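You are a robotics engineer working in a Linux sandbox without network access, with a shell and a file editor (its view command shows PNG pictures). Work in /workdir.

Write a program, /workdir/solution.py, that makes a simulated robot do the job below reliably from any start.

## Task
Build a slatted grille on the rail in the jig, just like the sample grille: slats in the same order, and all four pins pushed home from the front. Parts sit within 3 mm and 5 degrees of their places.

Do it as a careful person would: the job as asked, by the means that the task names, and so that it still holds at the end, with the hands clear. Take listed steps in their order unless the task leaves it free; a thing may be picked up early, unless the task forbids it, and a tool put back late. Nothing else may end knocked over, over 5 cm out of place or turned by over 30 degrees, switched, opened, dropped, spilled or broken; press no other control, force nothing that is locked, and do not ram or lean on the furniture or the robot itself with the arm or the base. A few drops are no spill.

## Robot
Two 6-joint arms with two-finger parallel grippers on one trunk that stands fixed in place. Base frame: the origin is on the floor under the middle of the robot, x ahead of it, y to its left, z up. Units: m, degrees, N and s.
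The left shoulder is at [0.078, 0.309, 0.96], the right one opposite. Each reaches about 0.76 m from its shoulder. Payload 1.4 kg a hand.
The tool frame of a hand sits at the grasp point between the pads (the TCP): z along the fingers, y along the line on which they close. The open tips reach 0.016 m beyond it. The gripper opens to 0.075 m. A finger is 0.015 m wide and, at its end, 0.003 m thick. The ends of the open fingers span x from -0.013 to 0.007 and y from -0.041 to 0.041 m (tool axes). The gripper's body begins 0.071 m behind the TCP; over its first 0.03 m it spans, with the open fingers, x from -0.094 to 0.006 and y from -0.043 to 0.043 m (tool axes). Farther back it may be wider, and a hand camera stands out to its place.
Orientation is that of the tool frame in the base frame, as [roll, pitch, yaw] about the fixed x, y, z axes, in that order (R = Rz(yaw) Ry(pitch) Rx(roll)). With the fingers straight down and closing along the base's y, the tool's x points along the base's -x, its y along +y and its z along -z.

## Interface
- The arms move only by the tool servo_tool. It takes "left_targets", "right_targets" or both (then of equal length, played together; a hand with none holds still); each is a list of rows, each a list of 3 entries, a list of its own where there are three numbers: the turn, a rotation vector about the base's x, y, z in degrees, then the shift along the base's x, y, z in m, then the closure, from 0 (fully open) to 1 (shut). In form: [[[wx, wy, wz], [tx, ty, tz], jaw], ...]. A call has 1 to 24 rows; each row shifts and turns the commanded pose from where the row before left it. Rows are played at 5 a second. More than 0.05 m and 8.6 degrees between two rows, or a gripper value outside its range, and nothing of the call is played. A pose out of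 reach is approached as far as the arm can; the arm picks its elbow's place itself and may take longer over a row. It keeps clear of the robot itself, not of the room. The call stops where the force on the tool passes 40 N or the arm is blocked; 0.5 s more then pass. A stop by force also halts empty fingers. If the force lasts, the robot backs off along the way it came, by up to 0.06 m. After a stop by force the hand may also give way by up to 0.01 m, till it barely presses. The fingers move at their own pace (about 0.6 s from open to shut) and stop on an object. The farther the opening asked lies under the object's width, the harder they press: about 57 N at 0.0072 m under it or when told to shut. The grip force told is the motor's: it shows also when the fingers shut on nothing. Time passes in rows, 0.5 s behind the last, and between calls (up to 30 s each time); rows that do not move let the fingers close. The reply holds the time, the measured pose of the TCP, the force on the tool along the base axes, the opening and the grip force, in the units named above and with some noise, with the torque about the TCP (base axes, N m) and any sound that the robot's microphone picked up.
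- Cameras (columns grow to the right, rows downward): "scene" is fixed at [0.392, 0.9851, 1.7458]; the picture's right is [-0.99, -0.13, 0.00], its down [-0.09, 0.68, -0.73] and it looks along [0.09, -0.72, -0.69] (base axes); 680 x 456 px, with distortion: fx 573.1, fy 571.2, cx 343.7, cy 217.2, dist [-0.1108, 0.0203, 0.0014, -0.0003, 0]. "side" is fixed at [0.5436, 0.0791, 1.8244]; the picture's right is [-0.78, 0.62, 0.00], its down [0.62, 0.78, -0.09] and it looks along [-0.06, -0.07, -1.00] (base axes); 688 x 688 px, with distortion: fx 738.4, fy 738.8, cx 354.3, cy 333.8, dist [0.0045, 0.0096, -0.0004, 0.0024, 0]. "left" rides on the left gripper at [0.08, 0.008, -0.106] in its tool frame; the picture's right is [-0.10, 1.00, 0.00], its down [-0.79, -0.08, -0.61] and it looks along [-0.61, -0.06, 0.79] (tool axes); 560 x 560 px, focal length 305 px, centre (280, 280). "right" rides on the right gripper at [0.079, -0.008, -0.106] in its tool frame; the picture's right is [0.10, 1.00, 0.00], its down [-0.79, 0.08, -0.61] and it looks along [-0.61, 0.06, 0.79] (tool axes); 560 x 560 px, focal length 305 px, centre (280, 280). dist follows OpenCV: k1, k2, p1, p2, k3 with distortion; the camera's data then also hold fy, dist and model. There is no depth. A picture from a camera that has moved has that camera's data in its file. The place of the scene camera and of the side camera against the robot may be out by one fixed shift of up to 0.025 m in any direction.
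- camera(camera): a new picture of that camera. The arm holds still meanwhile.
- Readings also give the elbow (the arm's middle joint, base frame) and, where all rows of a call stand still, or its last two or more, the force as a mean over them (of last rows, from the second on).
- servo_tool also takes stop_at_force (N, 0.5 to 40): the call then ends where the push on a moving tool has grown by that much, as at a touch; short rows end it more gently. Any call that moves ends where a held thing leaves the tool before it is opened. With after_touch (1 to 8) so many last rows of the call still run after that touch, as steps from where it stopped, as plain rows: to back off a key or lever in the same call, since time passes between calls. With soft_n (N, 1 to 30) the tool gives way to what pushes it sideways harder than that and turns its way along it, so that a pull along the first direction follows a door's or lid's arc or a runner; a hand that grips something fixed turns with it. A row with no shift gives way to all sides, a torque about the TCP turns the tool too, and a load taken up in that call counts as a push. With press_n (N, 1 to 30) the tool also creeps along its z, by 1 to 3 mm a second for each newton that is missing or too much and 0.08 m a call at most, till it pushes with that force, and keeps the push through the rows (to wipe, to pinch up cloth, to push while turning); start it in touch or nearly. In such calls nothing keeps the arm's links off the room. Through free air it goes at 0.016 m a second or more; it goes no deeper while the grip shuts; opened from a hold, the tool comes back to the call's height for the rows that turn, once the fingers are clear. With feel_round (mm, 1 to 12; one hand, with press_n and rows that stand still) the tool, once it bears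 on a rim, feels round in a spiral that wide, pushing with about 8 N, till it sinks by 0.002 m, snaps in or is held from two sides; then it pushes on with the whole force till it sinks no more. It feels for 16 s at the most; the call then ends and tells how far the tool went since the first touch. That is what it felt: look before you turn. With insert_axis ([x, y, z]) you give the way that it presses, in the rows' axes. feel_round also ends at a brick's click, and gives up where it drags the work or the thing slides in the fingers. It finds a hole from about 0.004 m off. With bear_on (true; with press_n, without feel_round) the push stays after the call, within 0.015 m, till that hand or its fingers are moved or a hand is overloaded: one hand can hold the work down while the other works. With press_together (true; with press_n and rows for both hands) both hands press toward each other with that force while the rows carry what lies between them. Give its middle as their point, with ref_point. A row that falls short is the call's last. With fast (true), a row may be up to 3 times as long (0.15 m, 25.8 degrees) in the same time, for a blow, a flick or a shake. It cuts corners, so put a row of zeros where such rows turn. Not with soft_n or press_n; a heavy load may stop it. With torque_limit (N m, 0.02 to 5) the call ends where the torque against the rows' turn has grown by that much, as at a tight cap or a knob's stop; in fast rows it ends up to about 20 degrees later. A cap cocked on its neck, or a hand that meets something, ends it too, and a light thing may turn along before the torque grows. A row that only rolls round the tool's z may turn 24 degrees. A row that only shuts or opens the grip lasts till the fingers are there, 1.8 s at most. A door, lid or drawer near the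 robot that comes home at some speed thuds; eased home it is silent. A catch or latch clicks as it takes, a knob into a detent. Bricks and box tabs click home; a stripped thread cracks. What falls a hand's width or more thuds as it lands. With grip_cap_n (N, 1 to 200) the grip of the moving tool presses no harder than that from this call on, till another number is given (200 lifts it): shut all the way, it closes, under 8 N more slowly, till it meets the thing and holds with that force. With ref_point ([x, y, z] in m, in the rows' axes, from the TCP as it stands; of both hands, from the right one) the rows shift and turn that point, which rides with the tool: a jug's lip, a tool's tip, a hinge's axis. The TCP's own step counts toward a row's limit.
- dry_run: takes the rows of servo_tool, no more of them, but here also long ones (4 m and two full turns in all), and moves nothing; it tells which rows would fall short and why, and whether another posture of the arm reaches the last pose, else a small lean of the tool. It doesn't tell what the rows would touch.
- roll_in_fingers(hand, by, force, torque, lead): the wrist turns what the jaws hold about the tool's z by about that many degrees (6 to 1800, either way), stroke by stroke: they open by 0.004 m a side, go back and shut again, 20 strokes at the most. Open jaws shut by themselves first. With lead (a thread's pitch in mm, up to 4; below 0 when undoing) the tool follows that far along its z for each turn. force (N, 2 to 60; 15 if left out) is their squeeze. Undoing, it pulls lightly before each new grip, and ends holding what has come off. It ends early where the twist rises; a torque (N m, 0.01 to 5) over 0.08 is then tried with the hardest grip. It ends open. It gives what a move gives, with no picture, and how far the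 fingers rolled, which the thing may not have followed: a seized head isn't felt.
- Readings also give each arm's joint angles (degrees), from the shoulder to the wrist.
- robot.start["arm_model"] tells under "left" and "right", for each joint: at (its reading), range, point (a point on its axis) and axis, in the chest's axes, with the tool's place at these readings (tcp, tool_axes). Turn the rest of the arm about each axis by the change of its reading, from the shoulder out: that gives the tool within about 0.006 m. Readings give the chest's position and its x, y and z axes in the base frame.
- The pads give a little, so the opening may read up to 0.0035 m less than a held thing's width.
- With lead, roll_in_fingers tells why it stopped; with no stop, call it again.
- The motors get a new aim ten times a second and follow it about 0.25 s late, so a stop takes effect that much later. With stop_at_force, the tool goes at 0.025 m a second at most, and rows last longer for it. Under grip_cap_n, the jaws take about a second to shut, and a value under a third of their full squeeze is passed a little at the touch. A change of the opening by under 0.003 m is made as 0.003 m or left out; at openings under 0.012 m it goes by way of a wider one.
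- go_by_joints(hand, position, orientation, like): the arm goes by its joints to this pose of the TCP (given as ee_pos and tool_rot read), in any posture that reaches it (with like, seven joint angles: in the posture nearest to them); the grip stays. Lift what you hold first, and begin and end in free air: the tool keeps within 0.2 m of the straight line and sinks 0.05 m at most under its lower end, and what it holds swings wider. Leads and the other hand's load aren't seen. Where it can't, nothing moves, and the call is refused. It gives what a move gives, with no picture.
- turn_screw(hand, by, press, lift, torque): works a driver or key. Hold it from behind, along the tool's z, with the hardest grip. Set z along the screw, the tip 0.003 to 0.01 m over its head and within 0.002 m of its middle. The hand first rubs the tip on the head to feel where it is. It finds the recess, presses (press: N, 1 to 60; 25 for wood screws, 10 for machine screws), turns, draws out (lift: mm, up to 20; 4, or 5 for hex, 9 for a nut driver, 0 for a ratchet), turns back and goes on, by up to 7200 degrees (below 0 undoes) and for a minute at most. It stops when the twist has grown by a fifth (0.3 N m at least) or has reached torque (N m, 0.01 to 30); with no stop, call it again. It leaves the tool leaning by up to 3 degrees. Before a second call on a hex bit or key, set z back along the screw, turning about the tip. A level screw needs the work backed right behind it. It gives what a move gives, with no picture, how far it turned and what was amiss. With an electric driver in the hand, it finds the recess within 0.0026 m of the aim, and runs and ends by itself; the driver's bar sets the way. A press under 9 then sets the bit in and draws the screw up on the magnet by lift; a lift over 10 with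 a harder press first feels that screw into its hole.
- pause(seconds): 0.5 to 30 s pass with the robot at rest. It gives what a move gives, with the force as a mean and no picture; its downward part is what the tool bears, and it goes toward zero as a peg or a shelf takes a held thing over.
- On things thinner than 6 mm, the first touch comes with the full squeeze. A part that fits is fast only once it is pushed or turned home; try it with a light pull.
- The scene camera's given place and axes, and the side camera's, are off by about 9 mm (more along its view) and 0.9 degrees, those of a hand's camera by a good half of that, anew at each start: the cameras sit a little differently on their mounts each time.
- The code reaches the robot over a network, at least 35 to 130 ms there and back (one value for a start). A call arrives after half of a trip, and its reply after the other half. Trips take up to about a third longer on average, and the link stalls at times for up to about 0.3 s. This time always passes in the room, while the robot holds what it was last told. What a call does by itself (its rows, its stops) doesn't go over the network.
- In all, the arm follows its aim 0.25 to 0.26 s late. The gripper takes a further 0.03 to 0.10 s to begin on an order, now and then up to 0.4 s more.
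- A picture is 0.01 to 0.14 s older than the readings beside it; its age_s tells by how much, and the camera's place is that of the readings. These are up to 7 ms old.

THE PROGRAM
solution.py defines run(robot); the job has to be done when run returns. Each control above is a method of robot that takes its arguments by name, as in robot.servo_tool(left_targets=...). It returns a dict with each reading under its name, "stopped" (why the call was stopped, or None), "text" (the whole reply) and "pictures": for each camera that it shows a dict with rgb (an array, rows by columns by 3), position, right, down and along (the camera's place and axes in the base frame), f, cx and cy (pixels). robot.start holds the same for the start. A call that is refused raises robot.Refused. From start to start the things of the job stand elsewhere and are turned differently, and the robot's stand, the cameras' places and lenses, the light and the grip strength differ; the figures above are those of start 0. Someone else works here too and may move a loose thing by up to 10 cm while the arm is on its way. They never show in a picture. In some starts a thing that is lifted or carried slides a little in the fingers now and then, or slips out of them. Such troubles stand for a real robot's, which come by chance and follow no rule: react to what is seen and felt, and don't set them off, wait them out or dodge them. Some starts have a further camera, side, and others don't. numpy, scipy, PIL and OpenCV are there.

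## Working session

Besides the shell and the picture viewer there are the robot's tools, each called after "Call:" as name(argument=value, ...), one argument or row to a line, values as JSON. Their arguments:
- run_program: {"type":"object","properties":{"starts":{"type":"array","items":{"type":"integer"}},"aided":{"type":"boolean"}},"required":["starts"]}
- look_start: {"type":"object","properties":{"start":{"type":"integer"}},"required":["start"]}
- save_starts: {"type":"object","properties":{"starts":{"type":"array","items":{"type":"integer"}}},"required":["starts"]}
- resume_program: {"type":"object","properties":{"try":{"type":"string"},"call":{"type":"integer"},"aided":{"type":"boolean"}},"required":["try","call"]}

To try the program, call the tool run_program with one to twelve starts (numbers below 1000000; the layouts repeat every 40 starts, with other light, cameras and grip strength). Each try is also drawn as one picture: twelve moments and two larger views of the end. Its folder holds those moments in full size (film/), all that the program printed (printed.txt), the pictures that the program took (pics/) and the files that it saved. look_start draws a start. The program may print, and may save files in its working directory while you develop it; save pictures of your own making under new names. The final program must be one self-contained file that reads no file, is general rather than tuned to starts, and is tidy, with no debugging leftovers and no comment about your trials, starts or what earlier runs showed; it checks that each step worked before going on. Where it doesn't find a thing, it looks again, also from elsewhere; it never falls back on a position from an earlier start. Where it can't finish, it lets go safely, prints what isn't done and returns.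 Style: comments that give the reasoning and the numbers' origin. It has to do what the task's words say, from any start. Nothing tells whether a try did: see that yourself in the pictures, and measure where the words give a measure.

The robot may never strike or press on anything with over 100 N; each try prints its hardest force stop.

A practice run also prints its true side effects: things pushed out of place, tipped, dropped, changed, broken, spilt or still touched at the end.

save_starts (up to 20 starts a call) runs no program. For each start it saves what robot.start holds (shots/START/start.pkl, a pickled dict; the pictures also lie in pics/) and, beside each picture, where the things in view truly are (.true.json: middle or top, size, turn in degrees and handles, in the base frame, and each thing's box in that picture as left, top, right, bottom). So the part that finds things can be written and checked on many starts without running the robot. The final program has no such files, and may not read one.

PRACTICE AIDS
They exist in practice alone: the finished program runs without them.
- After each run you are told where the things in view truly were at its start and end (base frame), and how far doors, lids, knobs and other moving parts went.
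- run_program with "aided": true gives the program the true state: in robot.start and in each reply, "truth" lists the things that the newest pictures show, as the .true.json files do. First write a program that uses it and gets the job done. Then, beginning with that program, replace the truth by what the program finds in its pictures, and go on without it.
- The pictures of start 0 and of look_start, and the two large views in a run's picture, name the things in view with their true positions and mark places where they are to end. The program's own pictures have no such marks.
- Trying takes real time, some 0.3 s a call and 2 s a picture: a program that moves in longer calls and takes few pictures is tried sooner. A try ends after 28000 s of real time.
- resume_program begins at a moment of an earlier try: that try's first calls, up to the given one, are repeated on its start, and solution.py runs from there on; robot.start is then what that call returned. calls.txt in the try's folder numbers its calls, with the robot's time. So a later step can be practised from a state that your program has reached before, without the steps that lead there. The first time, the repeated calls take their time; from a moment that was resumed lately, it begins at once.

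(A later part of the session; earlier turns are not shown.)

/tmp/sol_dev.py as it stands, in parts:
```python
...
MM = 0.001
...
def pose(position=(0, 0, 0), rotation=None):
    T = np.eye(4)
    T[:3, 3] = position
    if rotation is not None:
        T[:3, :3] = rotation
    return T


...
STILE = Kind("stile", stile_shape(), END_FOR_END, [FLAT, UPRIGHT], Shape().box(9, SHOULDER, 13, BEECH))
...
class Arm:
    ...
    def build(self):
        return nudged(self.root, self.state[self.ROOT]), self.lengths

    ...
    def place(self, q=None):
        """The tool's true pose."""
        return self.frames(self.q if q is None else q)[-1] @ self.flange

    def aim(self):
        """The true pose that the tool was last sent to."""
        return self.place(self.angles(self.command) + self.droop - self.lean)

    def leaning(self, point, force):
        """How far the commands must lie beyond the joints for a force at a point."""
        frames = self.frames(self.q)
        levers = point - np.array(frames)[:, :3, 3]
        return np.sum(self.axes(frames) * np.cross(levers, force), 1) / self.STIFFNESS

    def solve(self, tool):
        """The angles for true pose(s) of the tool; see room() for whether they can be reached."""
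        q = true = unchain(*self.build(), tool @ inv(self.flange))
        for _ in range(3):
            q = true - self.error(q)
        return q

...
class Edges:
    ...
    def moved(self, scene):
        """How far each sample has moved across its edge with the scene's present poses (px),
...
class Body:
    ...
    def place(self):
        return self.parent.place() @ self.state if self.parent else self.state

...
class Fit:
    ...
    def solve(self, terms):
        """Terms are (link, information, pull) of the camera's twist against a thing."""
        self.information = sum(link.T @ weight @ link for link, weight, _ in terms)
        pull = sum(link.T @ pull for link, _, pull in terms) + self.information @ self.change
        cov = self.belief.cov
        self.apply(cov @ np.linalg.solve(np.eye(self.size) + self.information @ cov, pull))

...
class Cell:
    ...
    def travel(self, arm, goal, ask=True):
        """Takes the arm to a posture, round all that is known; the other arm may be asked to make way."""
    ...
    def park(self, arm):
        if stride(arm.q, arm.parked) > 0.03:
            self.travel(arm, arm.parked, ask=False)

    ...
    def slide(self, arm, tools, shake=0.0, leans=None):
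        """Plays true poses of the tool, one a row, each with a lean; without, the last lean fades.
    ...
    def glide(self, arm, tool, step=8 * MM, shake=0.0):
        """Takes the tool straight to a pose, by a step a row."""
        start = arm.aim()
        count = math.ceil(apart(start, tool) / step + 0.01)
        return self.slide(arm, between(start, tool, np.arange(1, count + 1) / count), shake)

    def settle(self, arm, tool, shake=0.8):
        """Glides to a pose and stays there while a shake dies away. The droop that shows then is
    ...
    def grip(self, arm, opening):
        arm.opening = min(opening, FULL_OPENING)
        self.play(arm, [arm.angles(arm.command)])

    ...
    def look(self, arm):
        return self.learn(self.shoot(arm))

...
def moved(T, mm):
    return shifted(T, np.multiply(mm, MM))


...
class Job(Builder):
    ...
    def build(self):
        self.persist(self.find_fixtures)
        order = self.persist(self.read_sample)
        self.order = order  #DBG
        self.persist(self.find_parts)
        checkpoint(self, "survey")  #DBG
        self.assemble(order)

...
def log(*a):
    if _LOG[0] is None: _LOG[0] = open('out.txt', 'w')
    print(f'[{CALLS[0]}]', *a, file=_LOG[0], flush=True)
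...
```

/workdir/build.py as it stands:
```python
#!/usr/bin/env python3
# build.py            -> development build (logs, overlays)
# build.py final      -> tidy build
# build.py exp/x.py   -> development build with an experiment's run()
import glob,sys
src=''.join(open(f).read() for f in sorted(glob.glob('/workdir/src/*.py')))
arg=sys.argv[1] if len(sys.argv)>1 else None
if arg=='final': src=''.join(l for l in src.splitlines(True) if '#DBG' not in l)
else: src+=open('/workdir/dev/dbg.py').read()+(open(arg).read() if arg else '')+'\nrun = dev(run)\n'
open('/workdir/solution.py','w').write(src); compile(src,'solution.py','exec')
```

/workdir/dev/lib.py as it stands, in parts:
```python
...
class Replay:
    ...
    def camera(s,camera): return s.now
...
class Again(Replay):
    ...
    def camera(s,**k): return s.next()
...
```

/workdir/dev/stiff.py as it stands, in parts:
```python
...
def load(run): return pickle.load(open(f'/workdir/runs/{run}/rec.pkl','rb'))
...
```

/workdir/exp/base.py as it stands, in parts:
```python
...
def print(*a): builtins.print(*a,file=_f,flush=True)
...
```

Call:
run_program(
  starts=[245,230,5,30,241,258,264,272],
  aided=true,
)

```text
start 245: the program ran to its end; ended at 744 s after 441 calls; force stops 0; side effects: sd slat0 is still touched; picture: runs/041_start245/film.png
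truly, at the start (base frame, m): grille stile middle [0.393, 0.049, 0.749], turned 1.0 degrees; grille stile middle [0.489, 0.045, 0.749], turned -16.0 degrees; white slat middle [0.405, -0.25, 0.754], turned -90.0 degrees; beech slat middle [0.405, 0.29, 0.758], turned -90.0 degrees; walnut slat middle [0.557, -0.25, 0.754], turned -90.0 degrees; beech slat middle [0.443, 0.29, 0.758], turned -90.0 degrees; white slat middle [0.443, -0.25, 0.754], turned -90.0 degrees; beech slat middle [0.481, 0.29, 0.758], turned -90.0 degrees; white slat middle [0.481, -0.25, 0.754], turned -90.0 degrees; beech slat middle [0.519, 0.29, 0.758], turned -90.0 degrees; walnut slat middle [0.595, -0.25, 0.754], turned -90.0 degrees; beech slat middle [0.557, 0.29, 0.758], turned -90.0 degrees; white slat middle [0.519, -0.25, 0.754], turned -90.0 degrees; top grille rail middle [0.785, -0.132, 0.756], turned 87.0 degrees; walnut pin middle [0.67, 0.358, 0.757], turned -90.0 degrees; walnut pin middle [0.67, 0.313, 0.757], turned -90.0 degrees
truly, at the end (base frame, m): grille stile middle [0.595, 0.107, 0.909], turned -89.0 degrees; grille stile middle [0.595, -0.067, 0.909], turned 90.0 degrees; white slat middle [0.596, 0.021, 0.831], turned -90.0 degrees; beech slat middle [0.405, 0.29, 0.758], turned -90.0 degrees; walnut slat middle [0.557, -0.25, 0.754], turned -90.0 degrees; beech slat middle [0.443, 0.29, 0.758], turned -90.0 degrees; white slat middle [0.443, -0.25, 0.754], turned -90.0 degrees; beech slat middle [0.481, 0.29, 0.758], turned -90.0 degrees; white slat middle [0.481, -0.25, 0.754], turned -90.0 degrees; beech slat middle [0.519, 0.29, 0.758], turned -90.0 degrees; walnut slat middle [0.595, -0.25, 0.754], turned -90.0 degrees; beech slat middle [0.557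, 0.29, 0.758], turned -90.0 degrees; white slat middle [0.519, -0.25, 0.754], turned -90.0 degrees; top grille rail middle [0.785, -0.132, 0.756], turned 87.0 degrees; walnut pin middle [0.67, 0.358, 0.757], turned -90.0 degrees; walnut pin middle [0.67, 0.313, 0.757], turned -90.0 degrees

start 230: the program ran to its end; ended at 702 s after 418 calls; force stops 0; side effects: sd slat0 is still touched; picture: runs/041_start230/film.png
truly, at the start (base frame, m): grille stile middle [0.312, 0.181, 0.749], turned 2.0 degrees; grille stile middle [0.382, 0.145, 0.749], turned 5.0 degrees; white slat middle [0.305, -0.15, 0.754], turned -90.0 degrees; beech slat middle [0.305, 0.39, 0.758], turned -90.0 degrees; walnut slat middle [0.457, -0.15, 0.754], turned -90.0 degrees; beech slat middle [0.343, 0.39, 0.758], turned -90.0 degrees; white slat middle [0.343, -0.15, 0.754], turned -90.0 degrees; beech slat middle [0.381, 0.39, 0.758], turned -90.0 degrees; white slat middle [0.381, -0.15, 0.754], turned -90.0 degrees; beech slat middle [0.419, 0.39, 0.758], turned -90.0 degrees; walnut slat middle [0.495, -0.15, 0.754], turned -90.0 degrees; beech slat middle [0.457, 0.39, 0.758], turned -90.0 degrees; white slat middle [0.419, -0.15, 0.754], turned -90.0 degrees; top grille rail middle [0.598, -0.033, 0.756], turned -94.0 degrees; walnut pin middle [0.57, 0.458, 0.757], turned -90.0 degrees; walnut pin middle [0.57, 0.413, 0.757], turned -90.0 degrees
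truly, at the end (base frame, m): grille stile middle [0.496, 0.208, 0.91], turned -90.0 degrees; grille stile middle [0.496, 0.034, 0.91], turned 90.0 degrees; white slat middle [0.496, 0.122, 0.832], turned -90.0 degrees; beech slat middle [0.305, 0.39, 0.758], turned -90.0 degrees; walnut slat middle [0.457, -0.15, 0.754], turned -90.0 degrees; beech slat middle [0.343, 0.39, 0.758], turned -90.0 degrees; white slat middle [0.343, -0.15, 0.754], turned -90.0 degrees; beech slat middle [0.381, 0.39, 0.758], turned -90.0 degrees; white slat middle [0.381, -0.15, 0.754], turned -90.0 degrees; beech slat middle [0.419, 0.39, 0.758], turned -90.0 degrees; walnut slat middle [0.495, -0.15, 0.754], turned -90.0 degrees; beech slat middle [0.457, 0.39, 0.758], turned -90.0 degrees; white slat middle [0.419, -0.15, 0.754], turned -90.0 degrees; top grille rail middle [0.598, -0.033, 0.756], turned -94.0 degrees; walnut pin middle [0.57, 0.458, 0.757], turned -90.0 degrees; walnut pin middle [0.57, 0.413, 0.757], turned -90.0 degrees

start 5: the program ran to its end; ended at 384 s after 195 calls; force stops 0; side effects: sd slat0 is still touched; sd rail is still touched; picture: runs/041_start5/film.png
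truly, at the start (base frame, m): grille stile middle [0.393, 0.049, 0.749], turned 1.0 degrees; grille stile middle [0.489, 0.045, 0.749], turned -16.0 degrees; white slat middle [0.405, -0.25, 0.754], turned -90.0 degrees; beech slat middle [0.405, 0.29, 0.758], turned -90.0 degrees; walnut slat middle [0.557, -0.25, 0.754], turned -90.0 degrees; beech slat middle [0.443, 0.29, 0.758], turned -90.0 degrees; white slat middle [0.443, -0.25, 0.754], turned -90.0 degrees; beech slat middle [0.481, 0.29, 0.758], turned -90.0 degrees; white slat middle [0.481, -0.25, 0.754], turned -90.0 degrees; beech slat middle [0.519, 0.29, 0.758], turned -90.0 degrees; walnut slat middle [0.595, -0.25, 0.754], turned -90.0 degrees; beech slat middle [0.557, 0.29, 0.758], turned -90.0 degrees; white slat middle [0.519, -0.25, 0.754], turned -90.0 degrees; top grille rail middle [0.785, -0.133, 0.756], turned 87.0 degrees; walnut pin middle [0.67, 0.357, 0.757], turned -90.0 degrees; walnut pin middle [0.67, 0.312, 0.757], turned -90.0 degrees
truly, at the end (base frame, m): grille stile middle [0.547, -0.033, 0.813], turned 3.0 degrees; grille stile middle [0.596, -0.067, 0.91], turned 89.0 degrees; white slat middle [0.601, 0.02, 0.834], turned -94.0 degrees; beech slat middle [0.405, 0.29, 0.758], turned -90.0 degrees; walnut slat middle [0.557, -0.25, 0.754], turned -90.0 degrees; beech slat middle [0.443, 0.29, 0.758], turned -90.0 degrees; white slat middle [0.443, -0.25, 0.754], turned -90.0 degrees; beech slat middle [0.481, 0.29, 0.758], turned -90.0 degrees; white slat middle [0.481, -0.25, 0.754], turned -90.0 degrees; beech slat middle [0.519, 0.29, 0.758], turned -90.0 degrees; walnut slat middle [0.595, -0.25, 0.754], turned -90.0 degrees; beech slat middle [0.557, 0.29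, 0.758], turned -90.0 degrees; white slat middle [0.519, -0.25, 0.754], turned -90.0 degrees; top grille rail middle [0.785, -0.133, 0.756], turned 87.0 degrees; walnut pin middle [0.67, 0.357, 0.757], turned -90.0 degrees; walnut pin middle [0.67, 0.312, 0.757], turned -90.0 degrees
POP 6 lift

start 30: the program ran to its end; ended at 679 s after 419 calls; force stops 0; side effects: sd slat0 is still touched; picture: runs/041_start30/film.png
truly, at the start (base frame, m): grille stile middle [0.312, 0.181, 0.749], turned 2.0 degrees; grille stile middle [0.382, 0.145, 0.749], turned 5.0 degrees; white slat middle [0.305, -0.15, 0.754], turned -90.0 degrees; beech slat middle [0.305, 0.39, 0.758], turned -90.0 degrees; walnut slat middle [0.457, -0.15, 0.754], turned -90.0 degrees; beech slat middle [0.343, 0.39, 0.758], turned -90.0 degrees; white slat middle [0.343, -0.15, 0.754], turned -90.0 degrees; beech slat middle [0.381, 0.39, 0.758], turned -90.0 degrees; white slat middle [0.381, -0.15, 0.754], turned -90.0 degrees; beech slat middle [0.419, 0.39, 0.758], turned -90.0 degrees; walnut slat middle [0.495, -0.15, 0.754], turned -90.0 degrees; beech slat middle [0.457, 0.39, 0.758], turned -90.0 degrees; white slat middle [0.419, -0.15, 0.754], turned -90.0 degrees; top grille rail middle [0.598, -0.033, 0.756], turned -94.0 degrees; walnut pin middle [0.57, 0.457, 0.757], turned -90.0 degrees; walnut pin middle [0.57, 0.412, 0.757], turned -90.0 degrees
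truly, at the end (base frame, m): grille stile middle [0.496, 0.207, 0.91], turned -90.0 degrees; grille stile middle [0.496, 0.033, 0.91], turned 89.0 degrees; white slat middle [0.496, 0.121, 0.832], turned -90.0 degrees; beech slat middle [0.305, 0.39, 0.758], turned -90.0 degrees; walnut slat middle [0.457, -0.15, 0.754], turned -90.0 degrees; beech slat middle [0.343, 0.39, 0.758], turned -90.0 degrees; white slat middle [0.343, -0.15, 0.754], turned -90.0 degrees; beech slat middle [0.381, 0.39, 0.758], turned -90.0 degrees; white slat middle [0.381, -0.15, 0.754], turned -90.0 degrees; beech slat middle [0.419, 0.39, 0.758], turned -90.0 degrees; walnut slat middle [0.495, -0.15, 0.754], turned -90.0 degrees; beech slat middle [0.457, 0.39, 0.758], turned -90.0 degrees; white slat middle [0.419, -0.15, 0.754], turned -90.0 degrees; top grille rail middle [0.598, -0.033, 0.756], turned -94.0 degrees; walnut pin middle [0.57, 0.457, 0.757], turned -90.0 degrees; walnut pin middle [0.57, 0.412, 0.757], turned -90.0 degrees

start 241: the program ran to its end; ended at 394 s after 205 calls; force stops 0; side effects: sd slat0 is still touched; sd stile l is still touched; picture: runs/041_start241/film.png
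truly, at the start (base frame, m): grille stile middle [0.372, 0.024, 0.749], turned -2.0 degrees; grille stile middle [0.458, -0.066, 0.749], turned -8.0 degrees; white slat middle [0.355, -0.3, 0.754], turned -90.0 degrees; beech slat middle [0.355, 0.24, 0.758], turned -90.0 degrees; walnut slat middle [0.507, -0.3, 0.754], turned -90.0 degrees; beech slat middle [0.393, 0.24, 0.758], turned -90.0 degrees; white slat middle [0.393, -0.3, 0.754], turned -90.0 degrees; beech slat middle [0.431, 0.24, 0.758], turned -90.0 degrees; white slat middle [0.431, -0.3, 0.754], turned -90.0 degrees; beech slat middle [0.469, 0.24, 0.758], turned -90.0 degrees; walnut slat middle [0.545, -0.3, 0.754], turned -90.0 degrees; beech slat middle [0.507, 0.24, 0.758], turned -90.0 degrees; white slat middle [0.469, -0.3, 0.754], turned -90.0 degrees; top grille rail middle [0.592, -0.309, 0.756], turned -92.0 degrees; walnut pin middle [0.62, 0.307, 0.757], turned -90.0 degrees; walnut pin middle [0.62, 0.262, 0.757], turned -90.0 degrees
truly, at the end (base frame, m): grille stile middle [0.524, -0.08, 0.843], turned 6.0 degrees; grille stile middle [0.545, -0.117, 0.909], turned 90.0 degrees; white slat middle [0.545, -0.029, 0.832], turned -90.0 degrees; beech slat middle [0.355, 0.24, 0.758], turned -90.0 degrees; walnut slat middle [0.507, -0.3, 0.754], turned -90.0 degrees; beech slat middle [0.393, 0.24, 0.758], turned -90.0 degrees; white slat middle [0.393, -0.3, 0.754], turned -90.0 degrees; beech slat middle [0.431, 0.24, 0.758], turned -90.0 degrees; white slat middle [0.431, -0.3, 0.754], turned -90.0 degrees; beech slat middle [0.469, 0.24, 0.758], turned -90.0 degrees; walnut slat middle [0.545, -0.3, 0.754], turned -90.0 degrees; beech slat middle [0.507, 0.24, 0.758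], turned -90.0 degrees; white slat middle [0.469, -0.3, 0.754], turned -90.0 degrees; top grille rail middle [0.592, -0.309, 0.756], turned -92.0 degrees; walnut pin middle [0.62, 0.307, 0.757], turned -90.0 degrees; walnut pin middle [0.62, 0.262, 0.757], turned -90.0 degrees
POP 8 pull

start 258: the program ran to its end; ended at 674 s after 378 calls; force stops 0; side effects: sd slat0 is still touched; sd stile l is still touched; picture: runs/041_start258/film.png
truly, at the start (base frame, m): grille stile middle [0.379, 0.073, 0.749], turned -2.0 degrees; grille stile middle [0.443, 0.066, 0.749], turned -9.0 degrees; white slat middle [0.405, -0.2, 0.754], turned -90.0 degrees; beech slat middle [0.405, 0.34, 0.758], turned -90.0 degrees; walnut slat middle [0.557, -0.2, 0.754], turned -90.0 degrees; beech slat middle [0.443, 0.34, 0.758], turned -90.0 degrees; white slat middle [0.443, -0.2, 0.754], turned -90.0 degrees; beech slat middle [0.481, 0.34, 0.758], turned -90.0 degrees; white slat middle [0.481, -0.2, 0.754], turned -90.0 degrees; beech slat middle [0.519, 0.34, 0.758], turned -90.0 degrees; walnut slat middle [0.595, -0.2, 0.754], turned -90.0 degrees; beech slat middle [0.557, 0.34, 0.758], turned -90.0 degrees; white slat middle [0.519, -0.2, 0.754], turned -90.0 degrees; top grille rail middle [0.731, -0.137, 0.756], turned 84.0 degrees; walnut pin middle [0.67, 0.408, 0.757], turned -90.0 degrees; walnut pin middle [0.67, 0.363, 0.757], turned -90.0 degrees
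truly, at the end (base frame, m): grille stile middle [0.576, 0.047, 0.861], turned -15.0 degrees; grille stile middle [0.595, -0.017, 0.91], turned 91.0 degrees; white slat middle [0.595, 0.069, 0.831], turned -90.0 degrees; beech slat middle [0.405, 0.34, 0.758], turned -90.0 degrees; walnut slat middle [0.557, -0.2, 0.754], turned -90.0 degrees; beech slat middle [0.443, 0.34, 0.758], turned -90.0 degrees; white slat middle [0.443, -0.2, 0.754], turned -90.0 degrees; beech slat middle [0.481, 0.34, 0.758], turned -90.0 degrees; white slat middle [0.481, -0.2, 0.754], turned -90.0 degrees; beech slat middle [0.519, 0.34, 0.758], turned -90.0 degrees; walnut slat middle [0.595, -0.2, 0.754], turned -90.0 degrees; beech slat middle [0.557, 0.34, 0.758], turned -90.0 degrees; white slat middle [0.519, -0.2, 0.754], turned -90.0 degrees; top grille rail middle [0.731, -0.137, 0.756], turned 84.0 degrees; walnut pin middle [0.67, 0.408, 0.757], turned -90.0 degrees; walnut pin middle [0.67, 0.363, 0.757], turned -90.0 degrees
POP 44 lift

start 264: the program ran to its end; ended at 292 s after 155 calls; force stops 0; side effects: sd slat0 is still touched; sd stile l is still touched; picture: runs/041_start264/film.png
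truly, at the start (base frame, m): grille stile middle [0.322, -0.044, 0.749], turned -4.0 degrees; grille stile middle [0.375, -0.065, 0.749], turned -2.0 degrees; white slat middle [0.305, -0.3, 0.754], turned -90.0 degrees; beech slat middle [0.305, 0.24, 0.758], turned -90.0 degrees; walnut slat middle [0.457, -0.3, 0.754], turned -90.0 degrees; beech slat middle [0.343, 0.24, 0.758], turned -90.0 degrees; white slat middle [0.343, -0.3, 0.754], turned -90.0 degrees; beech slat middle [0.381, 0.24, 0.758], turned -90.0 degrees; white slat middle [0.381, -0.3, 0.754], turned -90.0 degrees; beech slat middle [0.419, 0.24, 0.758], turned -90.0 degrees; walnut slat middle [0.495, -0.3, 0.754], turned -90.0 degrees; beech slat middle [0.457, 0.24, 0.758], turned -90.0 degrees; white slat middle [0.419, -0.3, 0.754], turned -90.0 degrees; top grille rail middle [0.71, -0.196, 0.756], turned -86.0 degrees; walnut pin middle [0.57, 0.307, 0.757], turned -90.0 degrees; walnut pin middle [0.57, 0.262, 0.757], turned -90.0 degrees
truly, at the end (base frame, m): grille stile middle [0.426, -0.005, 0.876], turned -160.0 degrees; grille stile middle [0.495, -0.117, 0.909], turned 91.0 degrees; white slat middle [0.495, -0.031, 0.835], turned -90.0 degrees; beech slat middle [0.305, 0.24, 0.758], turned -90.0 degrees; walnut slat middle [0.457, -0.3, 0.754], turned -90.0 degrees; beech slat middle [0.343, 0.24, 0.758], turned -90.0 degrees; white slat middle [0.343, -0.3, 0.754], turned -90.0 degrees; beech slat middle [0.381, 0.24, 0.758], turned -90.0 degrees; white slat middle [0.381, -0.3, 0.754], turned -90.0 degrees; beech slat middle [0.419, 0.24, 0.758], turned -90.0 degrees; walnut slat middle [0.495, -0.3, 0.754], turned -90.0 degrees; beech slat middle [0.457, 0.24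, 0.758], turned -90.0 degrees; white slat middle [0.419, -0.3, 0.754], turned -90.0 degrees; top grille rail middle [0.71, -0.196, 0.756], turned -86.0 degrees; walnut pin middle [0.57, 0.307, 0.757], turned -90.0 degrees; walnut pin middle [0.57, 0.262, 0.757], turned -90.0 degrees
POP 0 open

start 272: the program ran to its end; ended at 666 s after 403 calls; force stops 0; side effects: sd slat0 is still touched; picture: runs/041_start272/film.png
truly, at the start (base frame, m): grille stile middle [0.383, -0.031, 0.749], turned 1.0 degrees; grille stile middle [0.497, 0.05, 0.749], turned 7.0 degrees; white slat middle [0.405, -0.25, 0.754], turned -90.0 degrees; beech slat middle [0.405, 0.29, 0.758], turned -90.0 degrees; walnut slat middle [0.557, -0.25, 0.754], turned -90.0 degrees; beech slat middle [0.443, 0.29, 0.758], turned -90.0 degrees; white slat middle [0.443, -0.25, 0.754], turned -90.0 degrees; beech slat middle [0.481, 0.29, 0.758], turned -90.0 degrees; white slat middle [0.481, -0.25, 0.754], turned -90.0 degrees; beech slat middle [0.519, 0.29, 0.758], turned -90.0 degrees; walnut slat middle [0.595, -0.25, 0.754], turned -90.0 degrees; beech slat middle [0.557, 0.29, 0.758], turned -90.0 degrees; white slat middle [0.519, -0.25, 0.754], turned -90.0 degrees; top grille rail middle [0.661, -0.172, 0.756], turned -91.0 degrees; walnut pin middle [0.67, 0.357, 0.757], turned -90.0 degrees; walnut pin middle [0.67, 0.312, 0.757], turned -90.0 degrees
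truly, at the end (base frame, m): grille stile middle [0.595, 0.107, 0.909], turned -90.0 degrees; grille stile middle [0.595, -0.067, 0.909], turned 90.0 degrees; white slat middle [0.595, 0.02, 0.826], turned -90.0 degrees; beech slat middle [0.405, 0.29, 0.758], turned -90.0 degrees; walnut slat middle [0.557, -0.25, 0.754], turned -90.0 degrees; beech slat middle [0.443, 0.29, 0.758], turned -90.0 degrees; white slat middle [0.443, -0.25, 0.754], turned -90.0 degrees; beech slat middle [0.481, 0.29, 0.758], turned -90.0 degrees; white slat middle [0.481, -0.25, 0.754], turned -90.0 degrees; beech slat middle [0.519, 0.29, 0.758], turned -90.0 degrees; walnut slat middle [0.595, -0.25, 0.754], turned -90.0 degrees; beech slat middle [0.557, 0.29, 0.758], turned -90.0 degrees; white slat middle [0.519, -0.25, 0.754], turned -90.0 degrees; top grille rail middle [0.661, -0.172, 0.756], turned -91.0 degrees; walnut pin middle [0.67, 0.357, 0.757], turned -90.0 degrees; walnut pin middle [0.67, 0.312, 0.757], turned -90.0 degrees
slat gone 48
```

```bash
cd /workdir && ./build.py; for s in 5 241 258 264; do echo == $s; grep "TOOL" runs/041_start$s/out.txt | cut -c1-130; grep "\] ST " runs/041_start$s/out.txt | tail -3 | tr -d ',' | cut -c1-130; done; for s in 245 230 30 272; do grep "TOOL" runs/041_start$s/out.txt | cut -c1-130; done
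cat > dev/t.py <<'E'
import pickle
for s in (264,):
    st,rec=pickle.load(open(f'/workdir/runs/041_start{s}/rec.pkl','rb'))
    for n,name,k,r in rec[-8:]:
        print(n,name,r.get('time_s'),[(t['centre'],t['yaw'],t.get('tilt')) for t in r.get('truth',[]) if t['centre'][2]>.79 and ('stile' in t['name'] or 'slat' in t['name'])],r.get('left_wrist_force'))
E
./py dev/t.py | tr -d ','
```

```text
== 5
[163] TOOL left [[0.319, 0.021, 0.947, -0.009], [-0.948, -0.001, 0.32, -0.016], [0.008, -1.0, 0.019, 0.091]]
[193] ST 5 shut [([0.597 0.107 0.91] -88.0 179) ([0.598 -0.067 0.91] 89.0 2) ([0.597 0.019 0.832] -90.0 1)]
[194] ST 6 open [([0.595 0.107 0.909] -88.0 180) ([0.595 -0.067 0.909] 89.0 0) ([0.595 0.019 0.833] -90.0 5)]
[195] ST 6 lift [([0.548 -0.033 0.814] 3.0 52) ([0.596 -0.067 0.91] 89.0 0) ([0.6 0.02 0.834] -93.0 6)]
== 241
[162] TOOL left [[0.306, 0.035, 0.951, -0.007], [-0.952, -0.01, 0.307, -0.018], [0.02, -0.999, 0.03, 0.091]]
[203] ST 8 open [([0.545 0.057 0.909] -88.0 180) ([0.546 -0.117 0.909] 90.0 180) ([0.546 -0.031 0.834] -90.0 6)]
[204] ST 8 lift [([0.545 0.057 0.909] -88.0 180) ([0.546 -0.117 0.909] 90.0 180) ([0.545 -0.03 0.833] -90.0 4)]
[205] ST 8 pull [([0.524 -0.08 0.843] 6.0 55) ([0.545 -0.117 0.909] 90.0 180) ([0.545 -0.029 0.832] -90.0 5)]
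== 258
[156] TOOL left [[0.313, -0.003, 0.95, -0.006], [-0.95, -0.003, 0.313, -0.016], [0.002, -1.0, -0.004, 0.091]]
[376] ST 43 shut [([0.596 0.157 0.91] -89.0 180) ([0.599 -0.017 0.91] 90.0 2) ([0.596 0.069 0.836] -90.0 0)]
[377] ST 44 open [([0.595 0.157 0.909] -89.0 180) ([0.595 -0.017 0.909] 90.0 0) ([0.595 0.069 0.834] -90.0 6)]
[378] ST 44 lift [([0.577 0.047 0.861] -16.0 97) ([0.595 -0.017 0.909] 91.0 0) ([0.595 0.069 0.831] -90.0 4)]
== 264
[154] TOOL left [[0.302, 0.022, 0.953, -0.01], [-0.953, -0.012, 0.302, -0.017], [0.018, -1.0, 0.017, 0.09]]
[155] ST 0 open [([0.426 -0.005 0.877] -159.0 108) ([0.495 -0.117 0.909] 91.0 0) ([0.495 -0.031 0.835] -90.0 6)]
[166] TOOL left [[0.299, 0.007, 0.954, -0.009], [-0.954, -0.0, 0.299, -0.018], [0.002, -1.0, 0.007, 0.09]]
[143] TOOL right [[0.146, -0.025, 0.989, -0.008], [0.989, -0.006, -0.146, 0.002], [0.01, 1.0, 0.024, 0.092]]
[144] TOOL right [[0.147, -0.023, 0.989, -0.009], [0.989, -0.009, -0.147, 0.002], [0.013, 1.0, 0.022, 0.091]]
[158] TOOL left [[0.309, -0.016, 0.951, -0.008], [-0.951, -0.01, 0.309, -0.017], [0.005, -1.0, -0.019, 0.093]]
148 servo_tool 281.0 [([0.495 0.057 0.909] -90.0 180) ([0.495 -0.117 0.909] 90.0 0) ([0.495 -0.031 0.979] -90.0 11)] [0.9 -1.9 -1.5]
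149 camera None [([0.495 0.057 0.909] -90.0 180) ([0.495 -0.117 0.909] 90.0 0) ([0.495 -0.031 0.979] -90.0 11)] None
150 camera None [([0.495 0.057 0.909] -90.0 180) ([0.495 -0.117 0.909] 90.0 0) ([0.495 -0.031 0.979] -90.0 11)] None
151 servo_tool 283.6 [([0.495 0.057 0.909] -90.0 180) ([0.495 -0.117 0.91] 90.0 0) ([0.495 -0.032 0.969] -90.0 1)] [0.4 -0.1 -3.8]
152 servo_tool 288.4 [([0.495 0.057 0.909] -90.0 180) ([0.495 -0.117 0.909] 91.0 0) ([0.495 -0.03 0.833] -90.0 1)] [-2.1 3.5 2.9]
153 servo_tool 290.7 [([0.426 -0.006 0.87] -165.0 106) ([0.493 -0.117 0.91] 91.0 1) ([0.494 -0.031 0.832] -90.0 2)] [-0.3 0.3 -4.8]
154 camera None [([0.426 -0.006 0.87] -165.0 106) ([0.493 -0.117 0.91] 91.0 1) ([0.494 -0.031 0.832] -90.0 2)] None
155 servo_tool 291.7 [([0.426 -0.005 0.877] -159.0 108) ([0.495 -0.117 0.909] 91.0 0) ([0.495 -0.031 0.835] -90.0 6)] [-0.7 0.9 0.7]
```

```bash
cd /workdir && cat > exp/pop2.py <<'E'

class Over(Exception): pass
class Pop(Job):
    def state(self, tag):
        t = self.robot.truth
        st = [k for k in t if 'stile' in k['name']]; sl = [k for k in t if 'slat' in k['name'] and k['centre'][2] > 0.8]
        log('ST', tag, [(k['centre'], k['yaw'], k.get('tilt')) for k in st + sl])
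        if any(abs(k['centre'][2] - 0.909) > 0.012 or 12 < (k.get('tilt') or 0) < 168 for k in st):
            print('POP', tag); raise Over
    def jiggle(self, arm, base, tag, count, force):
        lean = np.outer(np.ones(24), arm.leaning(base[:3, 3], -force * Z))
        for i in range(count):
            a = 0.5 * np.arange(24) + i
            self.slide(arm, [moved(base, (1.5 * np.cos(k), 1.5 * np.sin(k), 0)) for k in a], 0.3, lean * (0.5 + 0.5 * np.cos(a))[:, None]); self.state(f'{tag} {i}')
        self.slide(arm, [base] * 3)
    def set_slat(self, part):
        for a in self.arms: self.park(a)
        arm = self.arms[0]; R = np.array([[0.309, 0, 0.951], [-0.951, 0, 0.309], [0, -1, 0]])
        tool = self.jig.place() @ pose((-0.008, -0.017, 0.0835), R); arm.opening = 0
        self.travel(arm, arm.solve(moved(tool, (-30, 0, 20)))); self.look(arm); self.settle(arm, moved(tool, 8 * Z)); self.glide(arm, tool, 2 * MM)
        self.robot.camera(camera='scene')
        self.jiggle(arm, tool, 'H', 35, 2)
        self.glide(arm, moved(tool, (-30, 0, 20)))
        Job.set_slat(self, part)
    def leave(self, part, spare):
        if part.kind is STILE: return Job.leave(self, part, spare)
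        arm = part.parent; base = arm.aim(); self.robot.camera(camera='scene'); self.state('first')
        self.jiggle(arm, moved(base, 8 * Z), 'L', 35, 0)
        self.jiggle(arm, base, 'K', 35, 1.5)
        arm.held = None; self.grip(arm, 17 * MM)
        self.jiggle(arm, moved(base, 3 * Z), 'O', 35, 0)
        raise Over
def main(robot):
    try: Pop(robot).build()
    except Over: pass
run = main
E
./build.py exp/pop2.py
```

```text
(no output)
```

Call:
run_program(
  starts=[245,5,241,258,264,1,18,24],
  aided=true,
)

```text
start 245: the program ran to its end; ended at 1123 s after 323 calls; force stops 0; side effects: sd slat0 is still touched; picture: runs/042_start245/film.png
truly, at the start (base frame, m): grille stile middle [0.393, 0.049, 0.749], turned 1.0 degrees; grille stile middle [0.489, 0.045, 0.749], turned -16.0 degrees; white slat middle [0.405, -0.25, 0.754], turned -90.0 degrees; beech slat middle [0.405, 0.29, 0.758], turned -90.0 degrees; walnut slat middle [0.557, -0.25, 0.754], turned -90.0 degrees; beech slat middle [0.443, 0.29, 0.758], turned -90.0 degrees; white slat middle [0.443, -0.25, 0.754], turned -90.0 degrees; beech slat middle [0.481, 0.29, 0.758], turned -90.0 degrees; white slat middle [0.481, -0.25, 0.754], turned -90.0 degrees; beech slat middle [0.519, 0.29, 0.758], turned -90.0 degrees; walnut slat middle [0.595, -0.25, 0.754], turned -90.0 degrees; beech slat middle [0.557, 0.29, 0.758], turned -90.0 degrees; white slat middle [0.519, -0.25, 0.754], turned -90.0 degrees; top grille rail middle [0.785, -0.132, 0.756], turned 87.0 degrees; walnut pin middle [0.67, 0.358, 0.757], turned -90.0 degrees; walnut pin middle [0.67, 0.313, 0.757], turned -90.0 degrees
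truly, at the end (base frame, m): grille stile middle [0.596, 0.108, 0.909], turned -90.0 degrees; grille stile middle [0.595, -0.066, 0.909], turned 88.0 degrees; white slat middle [0.595, 0.022, 0.832], turned -90.0 degrees; beech slat middle [0.405, 0.29, 0.758], turned -90.0 degrees; walnut slat middle [0.557, -0.25, 0.754], turned -90.0 degrees; beech slat middle [0.443, 0.29, 0.758], turned -90.0 degrees; white slat middle [0.443, -0.25, 0.754], turned -90.0 degrees; beech slat middle [0.481, 0.29, 0.758], turned -90.0 degrees; white slat middle [0.481, -0.25, 0.754], turned -90.0 degrees; beech slat middle [0.519, 0.29, 0.758], turned -90.0 degrees; walnut slat middle [0.595, -0.25, 0.754], turned -90.0 degrees; beech slat middle [0.557, 0.29, 0.758], turned -90.0 degrees; white slat middle [0.519, -0.25, 0.754], turned -90.0 degrees; top grille rail middle [0.785, -0.132, 0.756], turned 87.0 degrees; walnut pin middle [0.67, 0.358, 0.757], turned -90.0 degrees; walnut pin middle [0.67, 0.313, 0.757], turned -90.0 degrees

start 5: the program ran to its end; ended at 1146 s after 329 calls; force stops 0; side effects: sd slat0 is still touched; sd rail is still touched; picture: runs/042_start5/film.png
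truly, at the start (base frame, m): grille stile middle [0.393, 0.049, 0.749], turned 1.0 degrees; grille stile middle [0.489, 0.045, 0.749], turned -16.0 degrees; white slat middle [0.405, -0.25, 0.754], turned -90.0 degrees; beech slat middle [0.405, 0.29, 0.758], turned -90.0 degrees; walnut slat middle [0.557, -0.25, 0.754], turned -90.0 degrees; beech slat middle [0.443, 0.29, 0.758], turned -90.0 degrees; white slat middle [0.443, -0.25, 0.754], turned -90.0 degrees; beech slat middle [0.481, 0.29, 0.758], turned -90.0 degrees; white slat middle [0.481, -0.25, 0.754], turned -90.0 degrees; beech slat middle [0.519, 0.29, 0.758], turned -90.0 degrees; walnut slat middle [0.595, -0.25, 0.754], turned -90.0 degrees; beech slat middle [0.557, 0.29, 0.758], turned -90.0 degrees; white slat middle [0.519, -0.25, 0.754], turned -90.0 degrees; top grille rail middle [0.785, -0.133, 0.756], turned 87.0 degrees; walnut pin middle [0.67, 0.357, 0.757], turned -90.0 degrees; walnut pin middle [0.67, 0.312, 0.757], turned -90.0 degrees
truly, at the end (base frame, m): grille stile middle [0.596, 0.107, 0.909], turned -90.0 degrees; grille stile middle [0.596, -0.067, 0.909], turned 90.0 degrees; white slat middle [0.595, 0.021, 0.833], turned -90.0 degrees; beech slat middle [0.405, 0.29, 0.758], turned -90.0 degrees; walnut slat middle [0.557, -0.25, 0.754], turned -90.0 degrees; beech slat middle [0.443, 0.29, 0.758], turned -90.0 degrees; white slat middle [0.443, -0.25, 0.754], turned -90.0 degrees; beech slat middle [0.481, 0.29, 0.758], turned -90.0 degrees; white slat middle [0.481, -0.25, 0.754], turned -90.0 degrees; beech slat middle [0.519, 0.29, 0.758], turned -90.0 degrees; walnut slat middle [0.595, -0.25, 0.754], turned -90.0 degrees; beech slat middle [0.557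, 0.29, 0.758], turned -90.0 degrees; white slat middle [0.519, -0.25, 0.754], turned -90.0 degrees; top grille rail middle [0.785, -0.133, 0.756], turned 87.0 degrees; walnut pin middle [0.67, 0.357, 0.757], turned -90.0 degrees; walnut pin middle [0.67, 0.312, 0.757], turned -90.0 degrees

start 241: the program ran to its end; ended at 1096 s after 306 calls; force stops 0; side effects: sd rail is still touched; picture: runs/042_start241/film.png
truly, at the start (base frame, m): grille stile middle [0.372, 0.024, 0.749], turned -2.0 degrees; grille stile middle [0.458, -0.066, 0.749], turned -8.0 degrees; white slat middle [0.355, -0.3, 0.754], turned -90.0 degrees; beech slat middle [0.355, 0.24, 0.758], turned -90.0 degrees; walnut slat middle [0.507, -0.3, 0.754], turned -90.0 degrees; beech slat middle [0.393, 0.24, 0.758], turned -90.0 degrees; white slat middle [0.393, -0.3, 0.754], turned -90.0 degrees; beech slat middle [0.431, 0.24, 0.758], turned -90.0 degrees; white slat middle [0.431, -0.3, 0.754], turned -90.0 degrees; beech slat middle [0.469, 0.24, 0.758], turned -90.0 degrees; walnut slat middle [0.545, -0.3, 0.754], turned -90.0 degrees; beech slat middle [0.507, 0.24, 0.758], turned -90.0 degrees; white slat middle [0.469, -0.3, 0.754], turned -90.0 degrees; top grille rail middle [0.592, -0.309, 0.756], turned -92.0 degrees; walnut pin middle [0.62, 0.307, 0.757], turned -90.0 degrees; walnut pin middle [0.62, 0.262, 0.757], turned -90.0 degrees
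truly, at the end (base frame, m): grille stile middle [0.545, 0.056, 0.909], turned -88.0 degrees; grille stile middle [0.545, -0.117, 0.909], turned 88.0 degrees; white slat middle [0.546, -0.031, 0.826], turned -90.0 degrees; beech slat middle [0.355, 0.24, 0.758], turned -90.0 degrees; walnut slat middle [0.507, -0.3, 0.754], turned -90.0 degrees; beech slat middle [0.393, 0.24, 0.758], turned -90.0 degrees; white slat middle [0.393, -0.3, 0.754], turned -90.0 degrees; beech slat middle [0.431, 0.24, 0.758], turned -90.0 degrees; white slat middle [0.431, -0.3, 0.754], turned -90.0 degrees; beech slat middle [0.469, 0.24, 0.758], turned -90.0 degrees; walnut slat middle [0.545, -0.3, 0.754], turned -90.0 degrees; beech slat middle [0.507, 0.24, 0.758], turned -90.0 degrees; white slat middle [0.469, -0.3, 0.754], turned -90.0 degrees; top grille rail middle [0.592, -0.309, 0.756], turned -92.0 degrees; walnut pin middle [0.62, 0.307, 0.757], turned -90.0 degrees; walnut pin middle [0.62, 0.262, 0.757], turned -90.0 degrees

start 258: the program ran to its end; ended at 795 s after 264 calls; force stops 0; side effects: sd slat0 is still touched; sd rail is still touched; picture: runs/042_start258/film.png
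truly, at the start (base frame, m): grille stile middle [0.379, 0.073, 0.749], turned -2.0 degrees; grille stile middle [0.443, 0.066, 0.749], turned -9.0 degrees; white slat middle [0.405, -0.2, 0.754], turned -90.0 degrees; beech slat middle [0.405, 0.34, 0.758], turned -90.0 degrees; walnut slat middle [0.557, -0.2, 0.754], turned -90.0 degrees; beech slat middle [0.443, 0.34, 0.758], turned -90.0 degrees; white slat middle [0.443, -0.2, 0.754], turned -90.0 degrees; beech slat middle [0.481, 0.34, 0.758], turned -90.0 degrees; white slat middle [0.481, -0.2, 0.754], turned -90.0 degrees; beech slat middle [0.519, 0.34, 0.758], turned -90.0 degrees; walnut slat middle [0.595, -0.2, 0.754], turned -90.0 degrees; beech slat middle [0.557, 0.34, 0.758], turned -90.0 degrees; white slat middle [0.519, -0.2, 0.754], turned -90.0 degrees; top grille rail middle [0.731, -0.137, 0.756], turned 84.0 degrees; walnut pin middle [0.67, 0.408, 0.757], turned -90.0 degrees; walnut pin middle [0.67, 0.363, 0.757], turned -90.0 degrees
truly, at the end (base frame, m): grille stile middle [0.58, 0.116, 0.919], turned -85.0 degrees; grille stile middle [0.595, -0.017, 0.91], turned 90.0 degrees; white slat middle [0.595, 0.069, 0.832], turned -89.0 degrees; beech slat middle [0.405, 0.34, 0.758], turned -90.0 degrees; walnut slat middle [0.557, -0.2, 0.754], turned -90.0 degrees; beech slat middle [0.443, 0.34, 0.758], turned -90.0 degrees; white slat middle [0.443, -0.2, 0.754], turned -90.0 degrees; beech slat middle [0.481, 0.34, 0.758], turned -90.0 degrees; white slat middle [0.481, -0.2, 0.754], turned -90.0 degrees; beech slat middle [0.519, 0.34, 0.758], turned -90.0 degrees; walnut slat middle [0.595, -0.2, 0.754], turned -90.0 degrees; beech slat middle [0.557, 0.34, 0.758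], turned -90.0 degrees; white slat middle [0.519, -0.2, 0.754], turned -90.0 degrees; top grille rail middle [0.731, -0.137, 0.756], turned 84.0 degrees; walnut pin middle [0.67, 0.408, 0.757], turned -90.0 degrees; walnut pin middle [0.67, 0.363, 0.757], turned -90.0 degrees
POP K 1

start 264: the program ran to its end; ended at 1087 s after 315 calls; force stops 0; side effects: sd slat0 is still touched; sd rail is still touched; picture: runs/042_start264/film.png
truly, at the start (base frame, m): grille stile middle [0.322, -0.044, 0.749], turned -4.0 degrees; grille stile middle [0.375, -0.065, 0.749], turned -2.0 degrees; white slat middle [0.305, -0.3, 0.754], turned -90.0 degrees; beech slat middle [0.305, 0.24, 0.758], turned -90.0 degrees; walnut slat middle [0.457, -0.3, 0.754], turned -90.0 degrees; beech slat middle [0.343, 0.24, 0.758], turned -90.0 degrees; white slat middle [0.343, -0.3, 0.754], turned -90.0 degrees; beech slat middle [0.381, 0.24, 0.758], turned -90.0 degrees; white slat middle [0.381, -0.3, 0.754], turned -90.0 degrees; beech slat middle [0.419, 0.24, 0.758], turned -90.0 degrees; walnut slat middle [0.495, -0.3, 0.754], turned -90.0 degrees; beech slat middle [0.457, 0.24, 0.758], turned -90.0 degrees; white slat middle [0.419, -0.3, 0.754], turned -90.0 degrees; top grille rail middle [0.71, -0.196, 0.756], turned -86.0 degrees; walnut pin middle [0.57, 0.307, 0.757], turned -90.0 degrees; walnut pin middle [0.57, 0.262, 0.757], turned -90.0 degrees
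truly, at the end (base frame, m): grille stile middle [0.495, 0.057, 0.909], turned -90.0 degrees; grille stile middle [0.496, -0.117, 0.909], turned 90.0 degrees; white slat middle [0.495, -0.029, 0.832], turned -90.0 degrees; beech slat middle [0.305, 0.24, 0.758], turned -90.0 degrees; walnut slat middle [0.457, -0.3, 0.754], turned -90.0 degrees; beech slat middle [0.343, 0.24, 0.758], turned -90.0 degrees; white slat middle [0.343, -0.3, 0.754], turned -90.0 degrees; beech slat middle [0.381, 0.24, 0.758], turned -90.0 degrees; white slat middle [0.381, -0.3, 0.754], turned -90.0 degrees; beech slat middle [0.419, 0.24, 0.758], turned -90.0 degrees; walnut slat middle [0.495, -0.3, 0.754], turned -90.0 degrees; beech slat middle [0.457, 0.24, 0.758], turned -90.0 degrees; white slat middle [0.419, -0.3, 0.754], turned -90.0 degrees; top grille rail middle [0.71, -0.196, 0.756], turned -86.0 degrees; walnut pin middle [0.57, 0.307, 0.757], turned -90.0 degrees; walnut pin middle [0.57, 0.262, 0.757], turned -90.0 degrees

start 1: the program ran to its end; ended at 974 s after 290 calls; force stops 0; side effects: sd rail is still touched; picture: runs/042_start1/film.png
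truly, at the start (base frame, m): grille stile middle [0.372, 0.024, 0.749], turned -2.0 degrees; grille stile middle [0.458, -0.066, 0.749], turned -8.0 degrees; white slat middle [0.355, -0.3, 0.754], turned -90.0 degrees; beech slat middle [0.355, 0.24, 0.758], turned -90.0 degrees; walnut slat middle [0.507, -0.3, 0.754], turned -90.0 degrees; beech slat middle [0.393, 0.24, 0.758], turned -90.0 degrees; white slat middle [0.393, -0.3, 0.754], turned -90.0 degrees; beech slat middle [0.431, 0.24, 0.758], turned -90.0 degrees; white slat middle [0.431, -0.3, 0.754], turned -90.0 degrees; beech slat middle [0.469, 0.24, 0.758], turned -90.0 degrees; walnut slat middle [0.545, -0.3, 0.754], turned -90.0 degrees; beech slat middle [0.507, 0.24, 0.758], turned -90.0 degrees; white slat middle [0.469, -0.3, 0.754], turned -90.0 degrees; top grille rail middle [0.592, -0.309, 0.756], turned -92.0 degrees; walnut pin middle [0.62, 0.307, 0.757], turned -90.0 degrees; walnut pin middle [0.62, 0.262, 0.757], turned -90.0 degrees
truly, at the end (base frame, m): grille stile middle [0.521, 0.032, 0.924], turned -86.0 degrees; grille stile middle [0.542, -0.117, 0.91], turned 91.0 degrees; white slat middle [0.542, -0.031, 0.835], turned -88.0 degrees; beech slat middle [0.355, 0.24, 0.758], turned -90.0 degrees; walnut slat middle [0.507, -0.3, 0.754], turned -90.0 degrees; beech slat middle [0.393, 0.24, 0.758], turned -90.0 degrees; white slat middle [0.393, -0.3, 0.754], turned -90.0 degrees; beech slat middle [0.431, 0.24, 0.758], turned -90.0 degrees; white slat middle [0.431, -0.3, 0.754], turned -90.0 degrees; beech slat middle [0.469, 0.24, 0.758], turned -90.0 degrees; walnut slat middle [0.545, -0.3, 0.754], turned -90.0 degrees; beech slat middle [0.507, 0.24, 0.758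], turned -90.0 degrees; white slat middle [0.469, -0.3, 0.754], turned -90.0 degrees; top grille rail middle [0.592, -0.309, 0.756], turned -92.0 degrees; walnut pin middle [0.62, 0.307, 0.757], turned -90.0 degrees; walnut pin middle [0.62, 0.262, 0.757], turned -90.0 degrees
POP O 10

start 18: the program ran to its end; ended at 1106 s after 307 calls; force stops 0; side effects: sd slat0 is still touched; picture: runs/042_start18/film.png
truly, at the start (base frame, m): grille stile middle [0.379, 0.073, 0.749], turned -2.0 degrees; grille stile middle [0.443, 0.066, 0.749], turned -9.0 degrees; white slat middle [0.405, -0.2, 0.754], turned -90.0 degrees; beech slat middle [0.405, 0.34, 0.758], turned -90.0 degrees; walnut slat middle [0.557, -0.2, 0.754], turned -90.0 degrees; beech slat middle [0.443, 0.34, 0.758], turned -90.0 degrees; white slat middle [0.443, -0.2, 0.754], turned -90.0 degrees; beech slat middle [0.481, 0.34, 0.758], turned -90.0 degrees; white slat middle [0.481, -0.2, 0.754], turned -90.0 degrees; beech slat middle [0.519, 0.34, 0.758], turned -90.0 degrees; walnut slat middle [0.595, -0.2, 0.754], turned -90.0 degrees; beech slat middle [0.557, 0.34, 0.758], turned -90.0 degrees; white slat middle [0.519, -0.2, 0.754], turned -90.0 degrees; top grille rail middle [0.731, -0.137, 0.756], turned 84.0 degrees; walnut pin middle [0.67, 0.408, 0.757], turned -90.0 degrees; walnut pin middle [0.67, 0.363, 0.757], turned -90.0 degrees
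truly, at the end (base frame, m): grille stile middle [0.596, 0.157, 0.91], turned -88.0 degrees; grille stile middle [0.596, -0.017, 0.91], turned 88.0 degrees; white slat middle [0.596, 0.069, 0.827], turned -90.0 degrees; beech slat middle [0.405, 0.34, 0.758], turned -90.0 degrees; walnut slat middle [0.557, -0.2, 0.754], turned -90.0 degrees; beech slat middle [0.443, 0.34, 0.758], turned -90.0 degrees; white slat middle [0.443, -0.2, 0.754], turned -90.0 degrees; beech slat middle [0.481, 0.34, 0.758], turned -90.0 degrees; white slat middle [0.481, -0.2, 0.754], turned -90.0 degrees; beech slat middle [0.519, 0.34, 0.758], turned -90.0 degrees; walnut slat middle [0.595, -0.2, 0.754], turned -90.0 degrees; beech slat middle [0.557, 0.34, 0.758], turned -90.0 degrees; white slat middle [0.519, -0.2, 0.754], turned -90.0 degrees; top grille rail middle [0.731, -0.137, 0.756], turned 84.0 degrees; walnut pin middle [0.67, 0.408, 0.757], turned -90.0 degrees; walnut pin middle [0.67, 0.363, 0.757], turned -90.0 degrees

start 24: the program ran to its end; ended at 1127 s after 317 calls; force stops 0; side effects: sd slat0 is still touched; sd rail is still touched; picture: runs/042_start24/film.png
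truly, at the start (base frame, m): grille stile middle [0.322, -0.044, 0.749], turned -4.0 degrees; grille stile middle [0.375, -0.065, 0.749], turned -2.0 degrees; white slat middle [0.305, -0.3, 0.754], turned -90.0 degrees; beech slat middle [0.305, 0.24, 0.758], turned -90.0 degrees; walnut slat middle [0.457, -0.3, 0.754], turned -90.0 degrees; beech slat middle [0.343, 0.24, 0.758], turned -90.0 degrees; white slat middle [0.343, -0.3, 0.754], turned -90.0 degrees; beech slat middle [0.381, 0.24, 0.758], turned -90.0 degrees; white slat middle [0.381, -0.3, 0.754], turned -90.0 degrees; beech slat middle [0.419, 0.24, 0.758], turned -90.0 degrees; walnut slat middle [0.495, -0.3, 0.754], turned -90.0 degrees; beech slat middle [0.457, 0.24, 0.758], turned -90.0 degrees; white slat middle [0.419, -0.3, 0.754], turned -90.0 degrees; top grille rail middle [0.71, -0.196, 0.756], turned -86.0 degrees; walnut pin middle [0.57, 0.308, 0.757], turned -90.0 degrees; walnut pin middle [0.57, 0.263, 0.757], turned -90.0 degrees
truly, at the end (base frame, m): grille stile middle [0.495, 0.056, 0.909], turned -90.0 degrees; grille stile middle [0.496, -0.117, 0.909], turned 90.0 degrees; white slat middle [0.495, -0.03, 0.831], turned -90.0 degrees; beech slat middle [0.305, 0.24, 0.758], turned -90.0 degrees; walnut slat middle [0.457, -0.3, 0.754], turned -90.0 degrees; beech slat middle [0.343, 0.24, 0.758], turned -90.0 degrees; white slat middle [0.343, -0.3, 0.754], turned -90.0 degrees; beech slat middle [0.381, 0.24, 0.758], turned -90.0 degrees; white slat middle [0.381, -0.3, 0.754], turned -90.0 degrees; beech slat middle [0.419, 0.24, 0.758], turned -90.0 degrees; walnut slat middle [0.495, -0.3, 0.754], turned -90.0 degrees; beech slat middle [0.457, 0.24, 0.758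], turned -90.0 degrees; white slat middle [0.419, -0.3, 0.754], turned -90.0 degrees; top grille rail middle [0.71, -0.196, 0.756], turned -86.0 degrees; walnut pin middle [0.57, 0.308, 0.757], turned -90.0 degrees; walnut pin middle [0.57, 0.263, 0.757], turned -90.0 degrees
```

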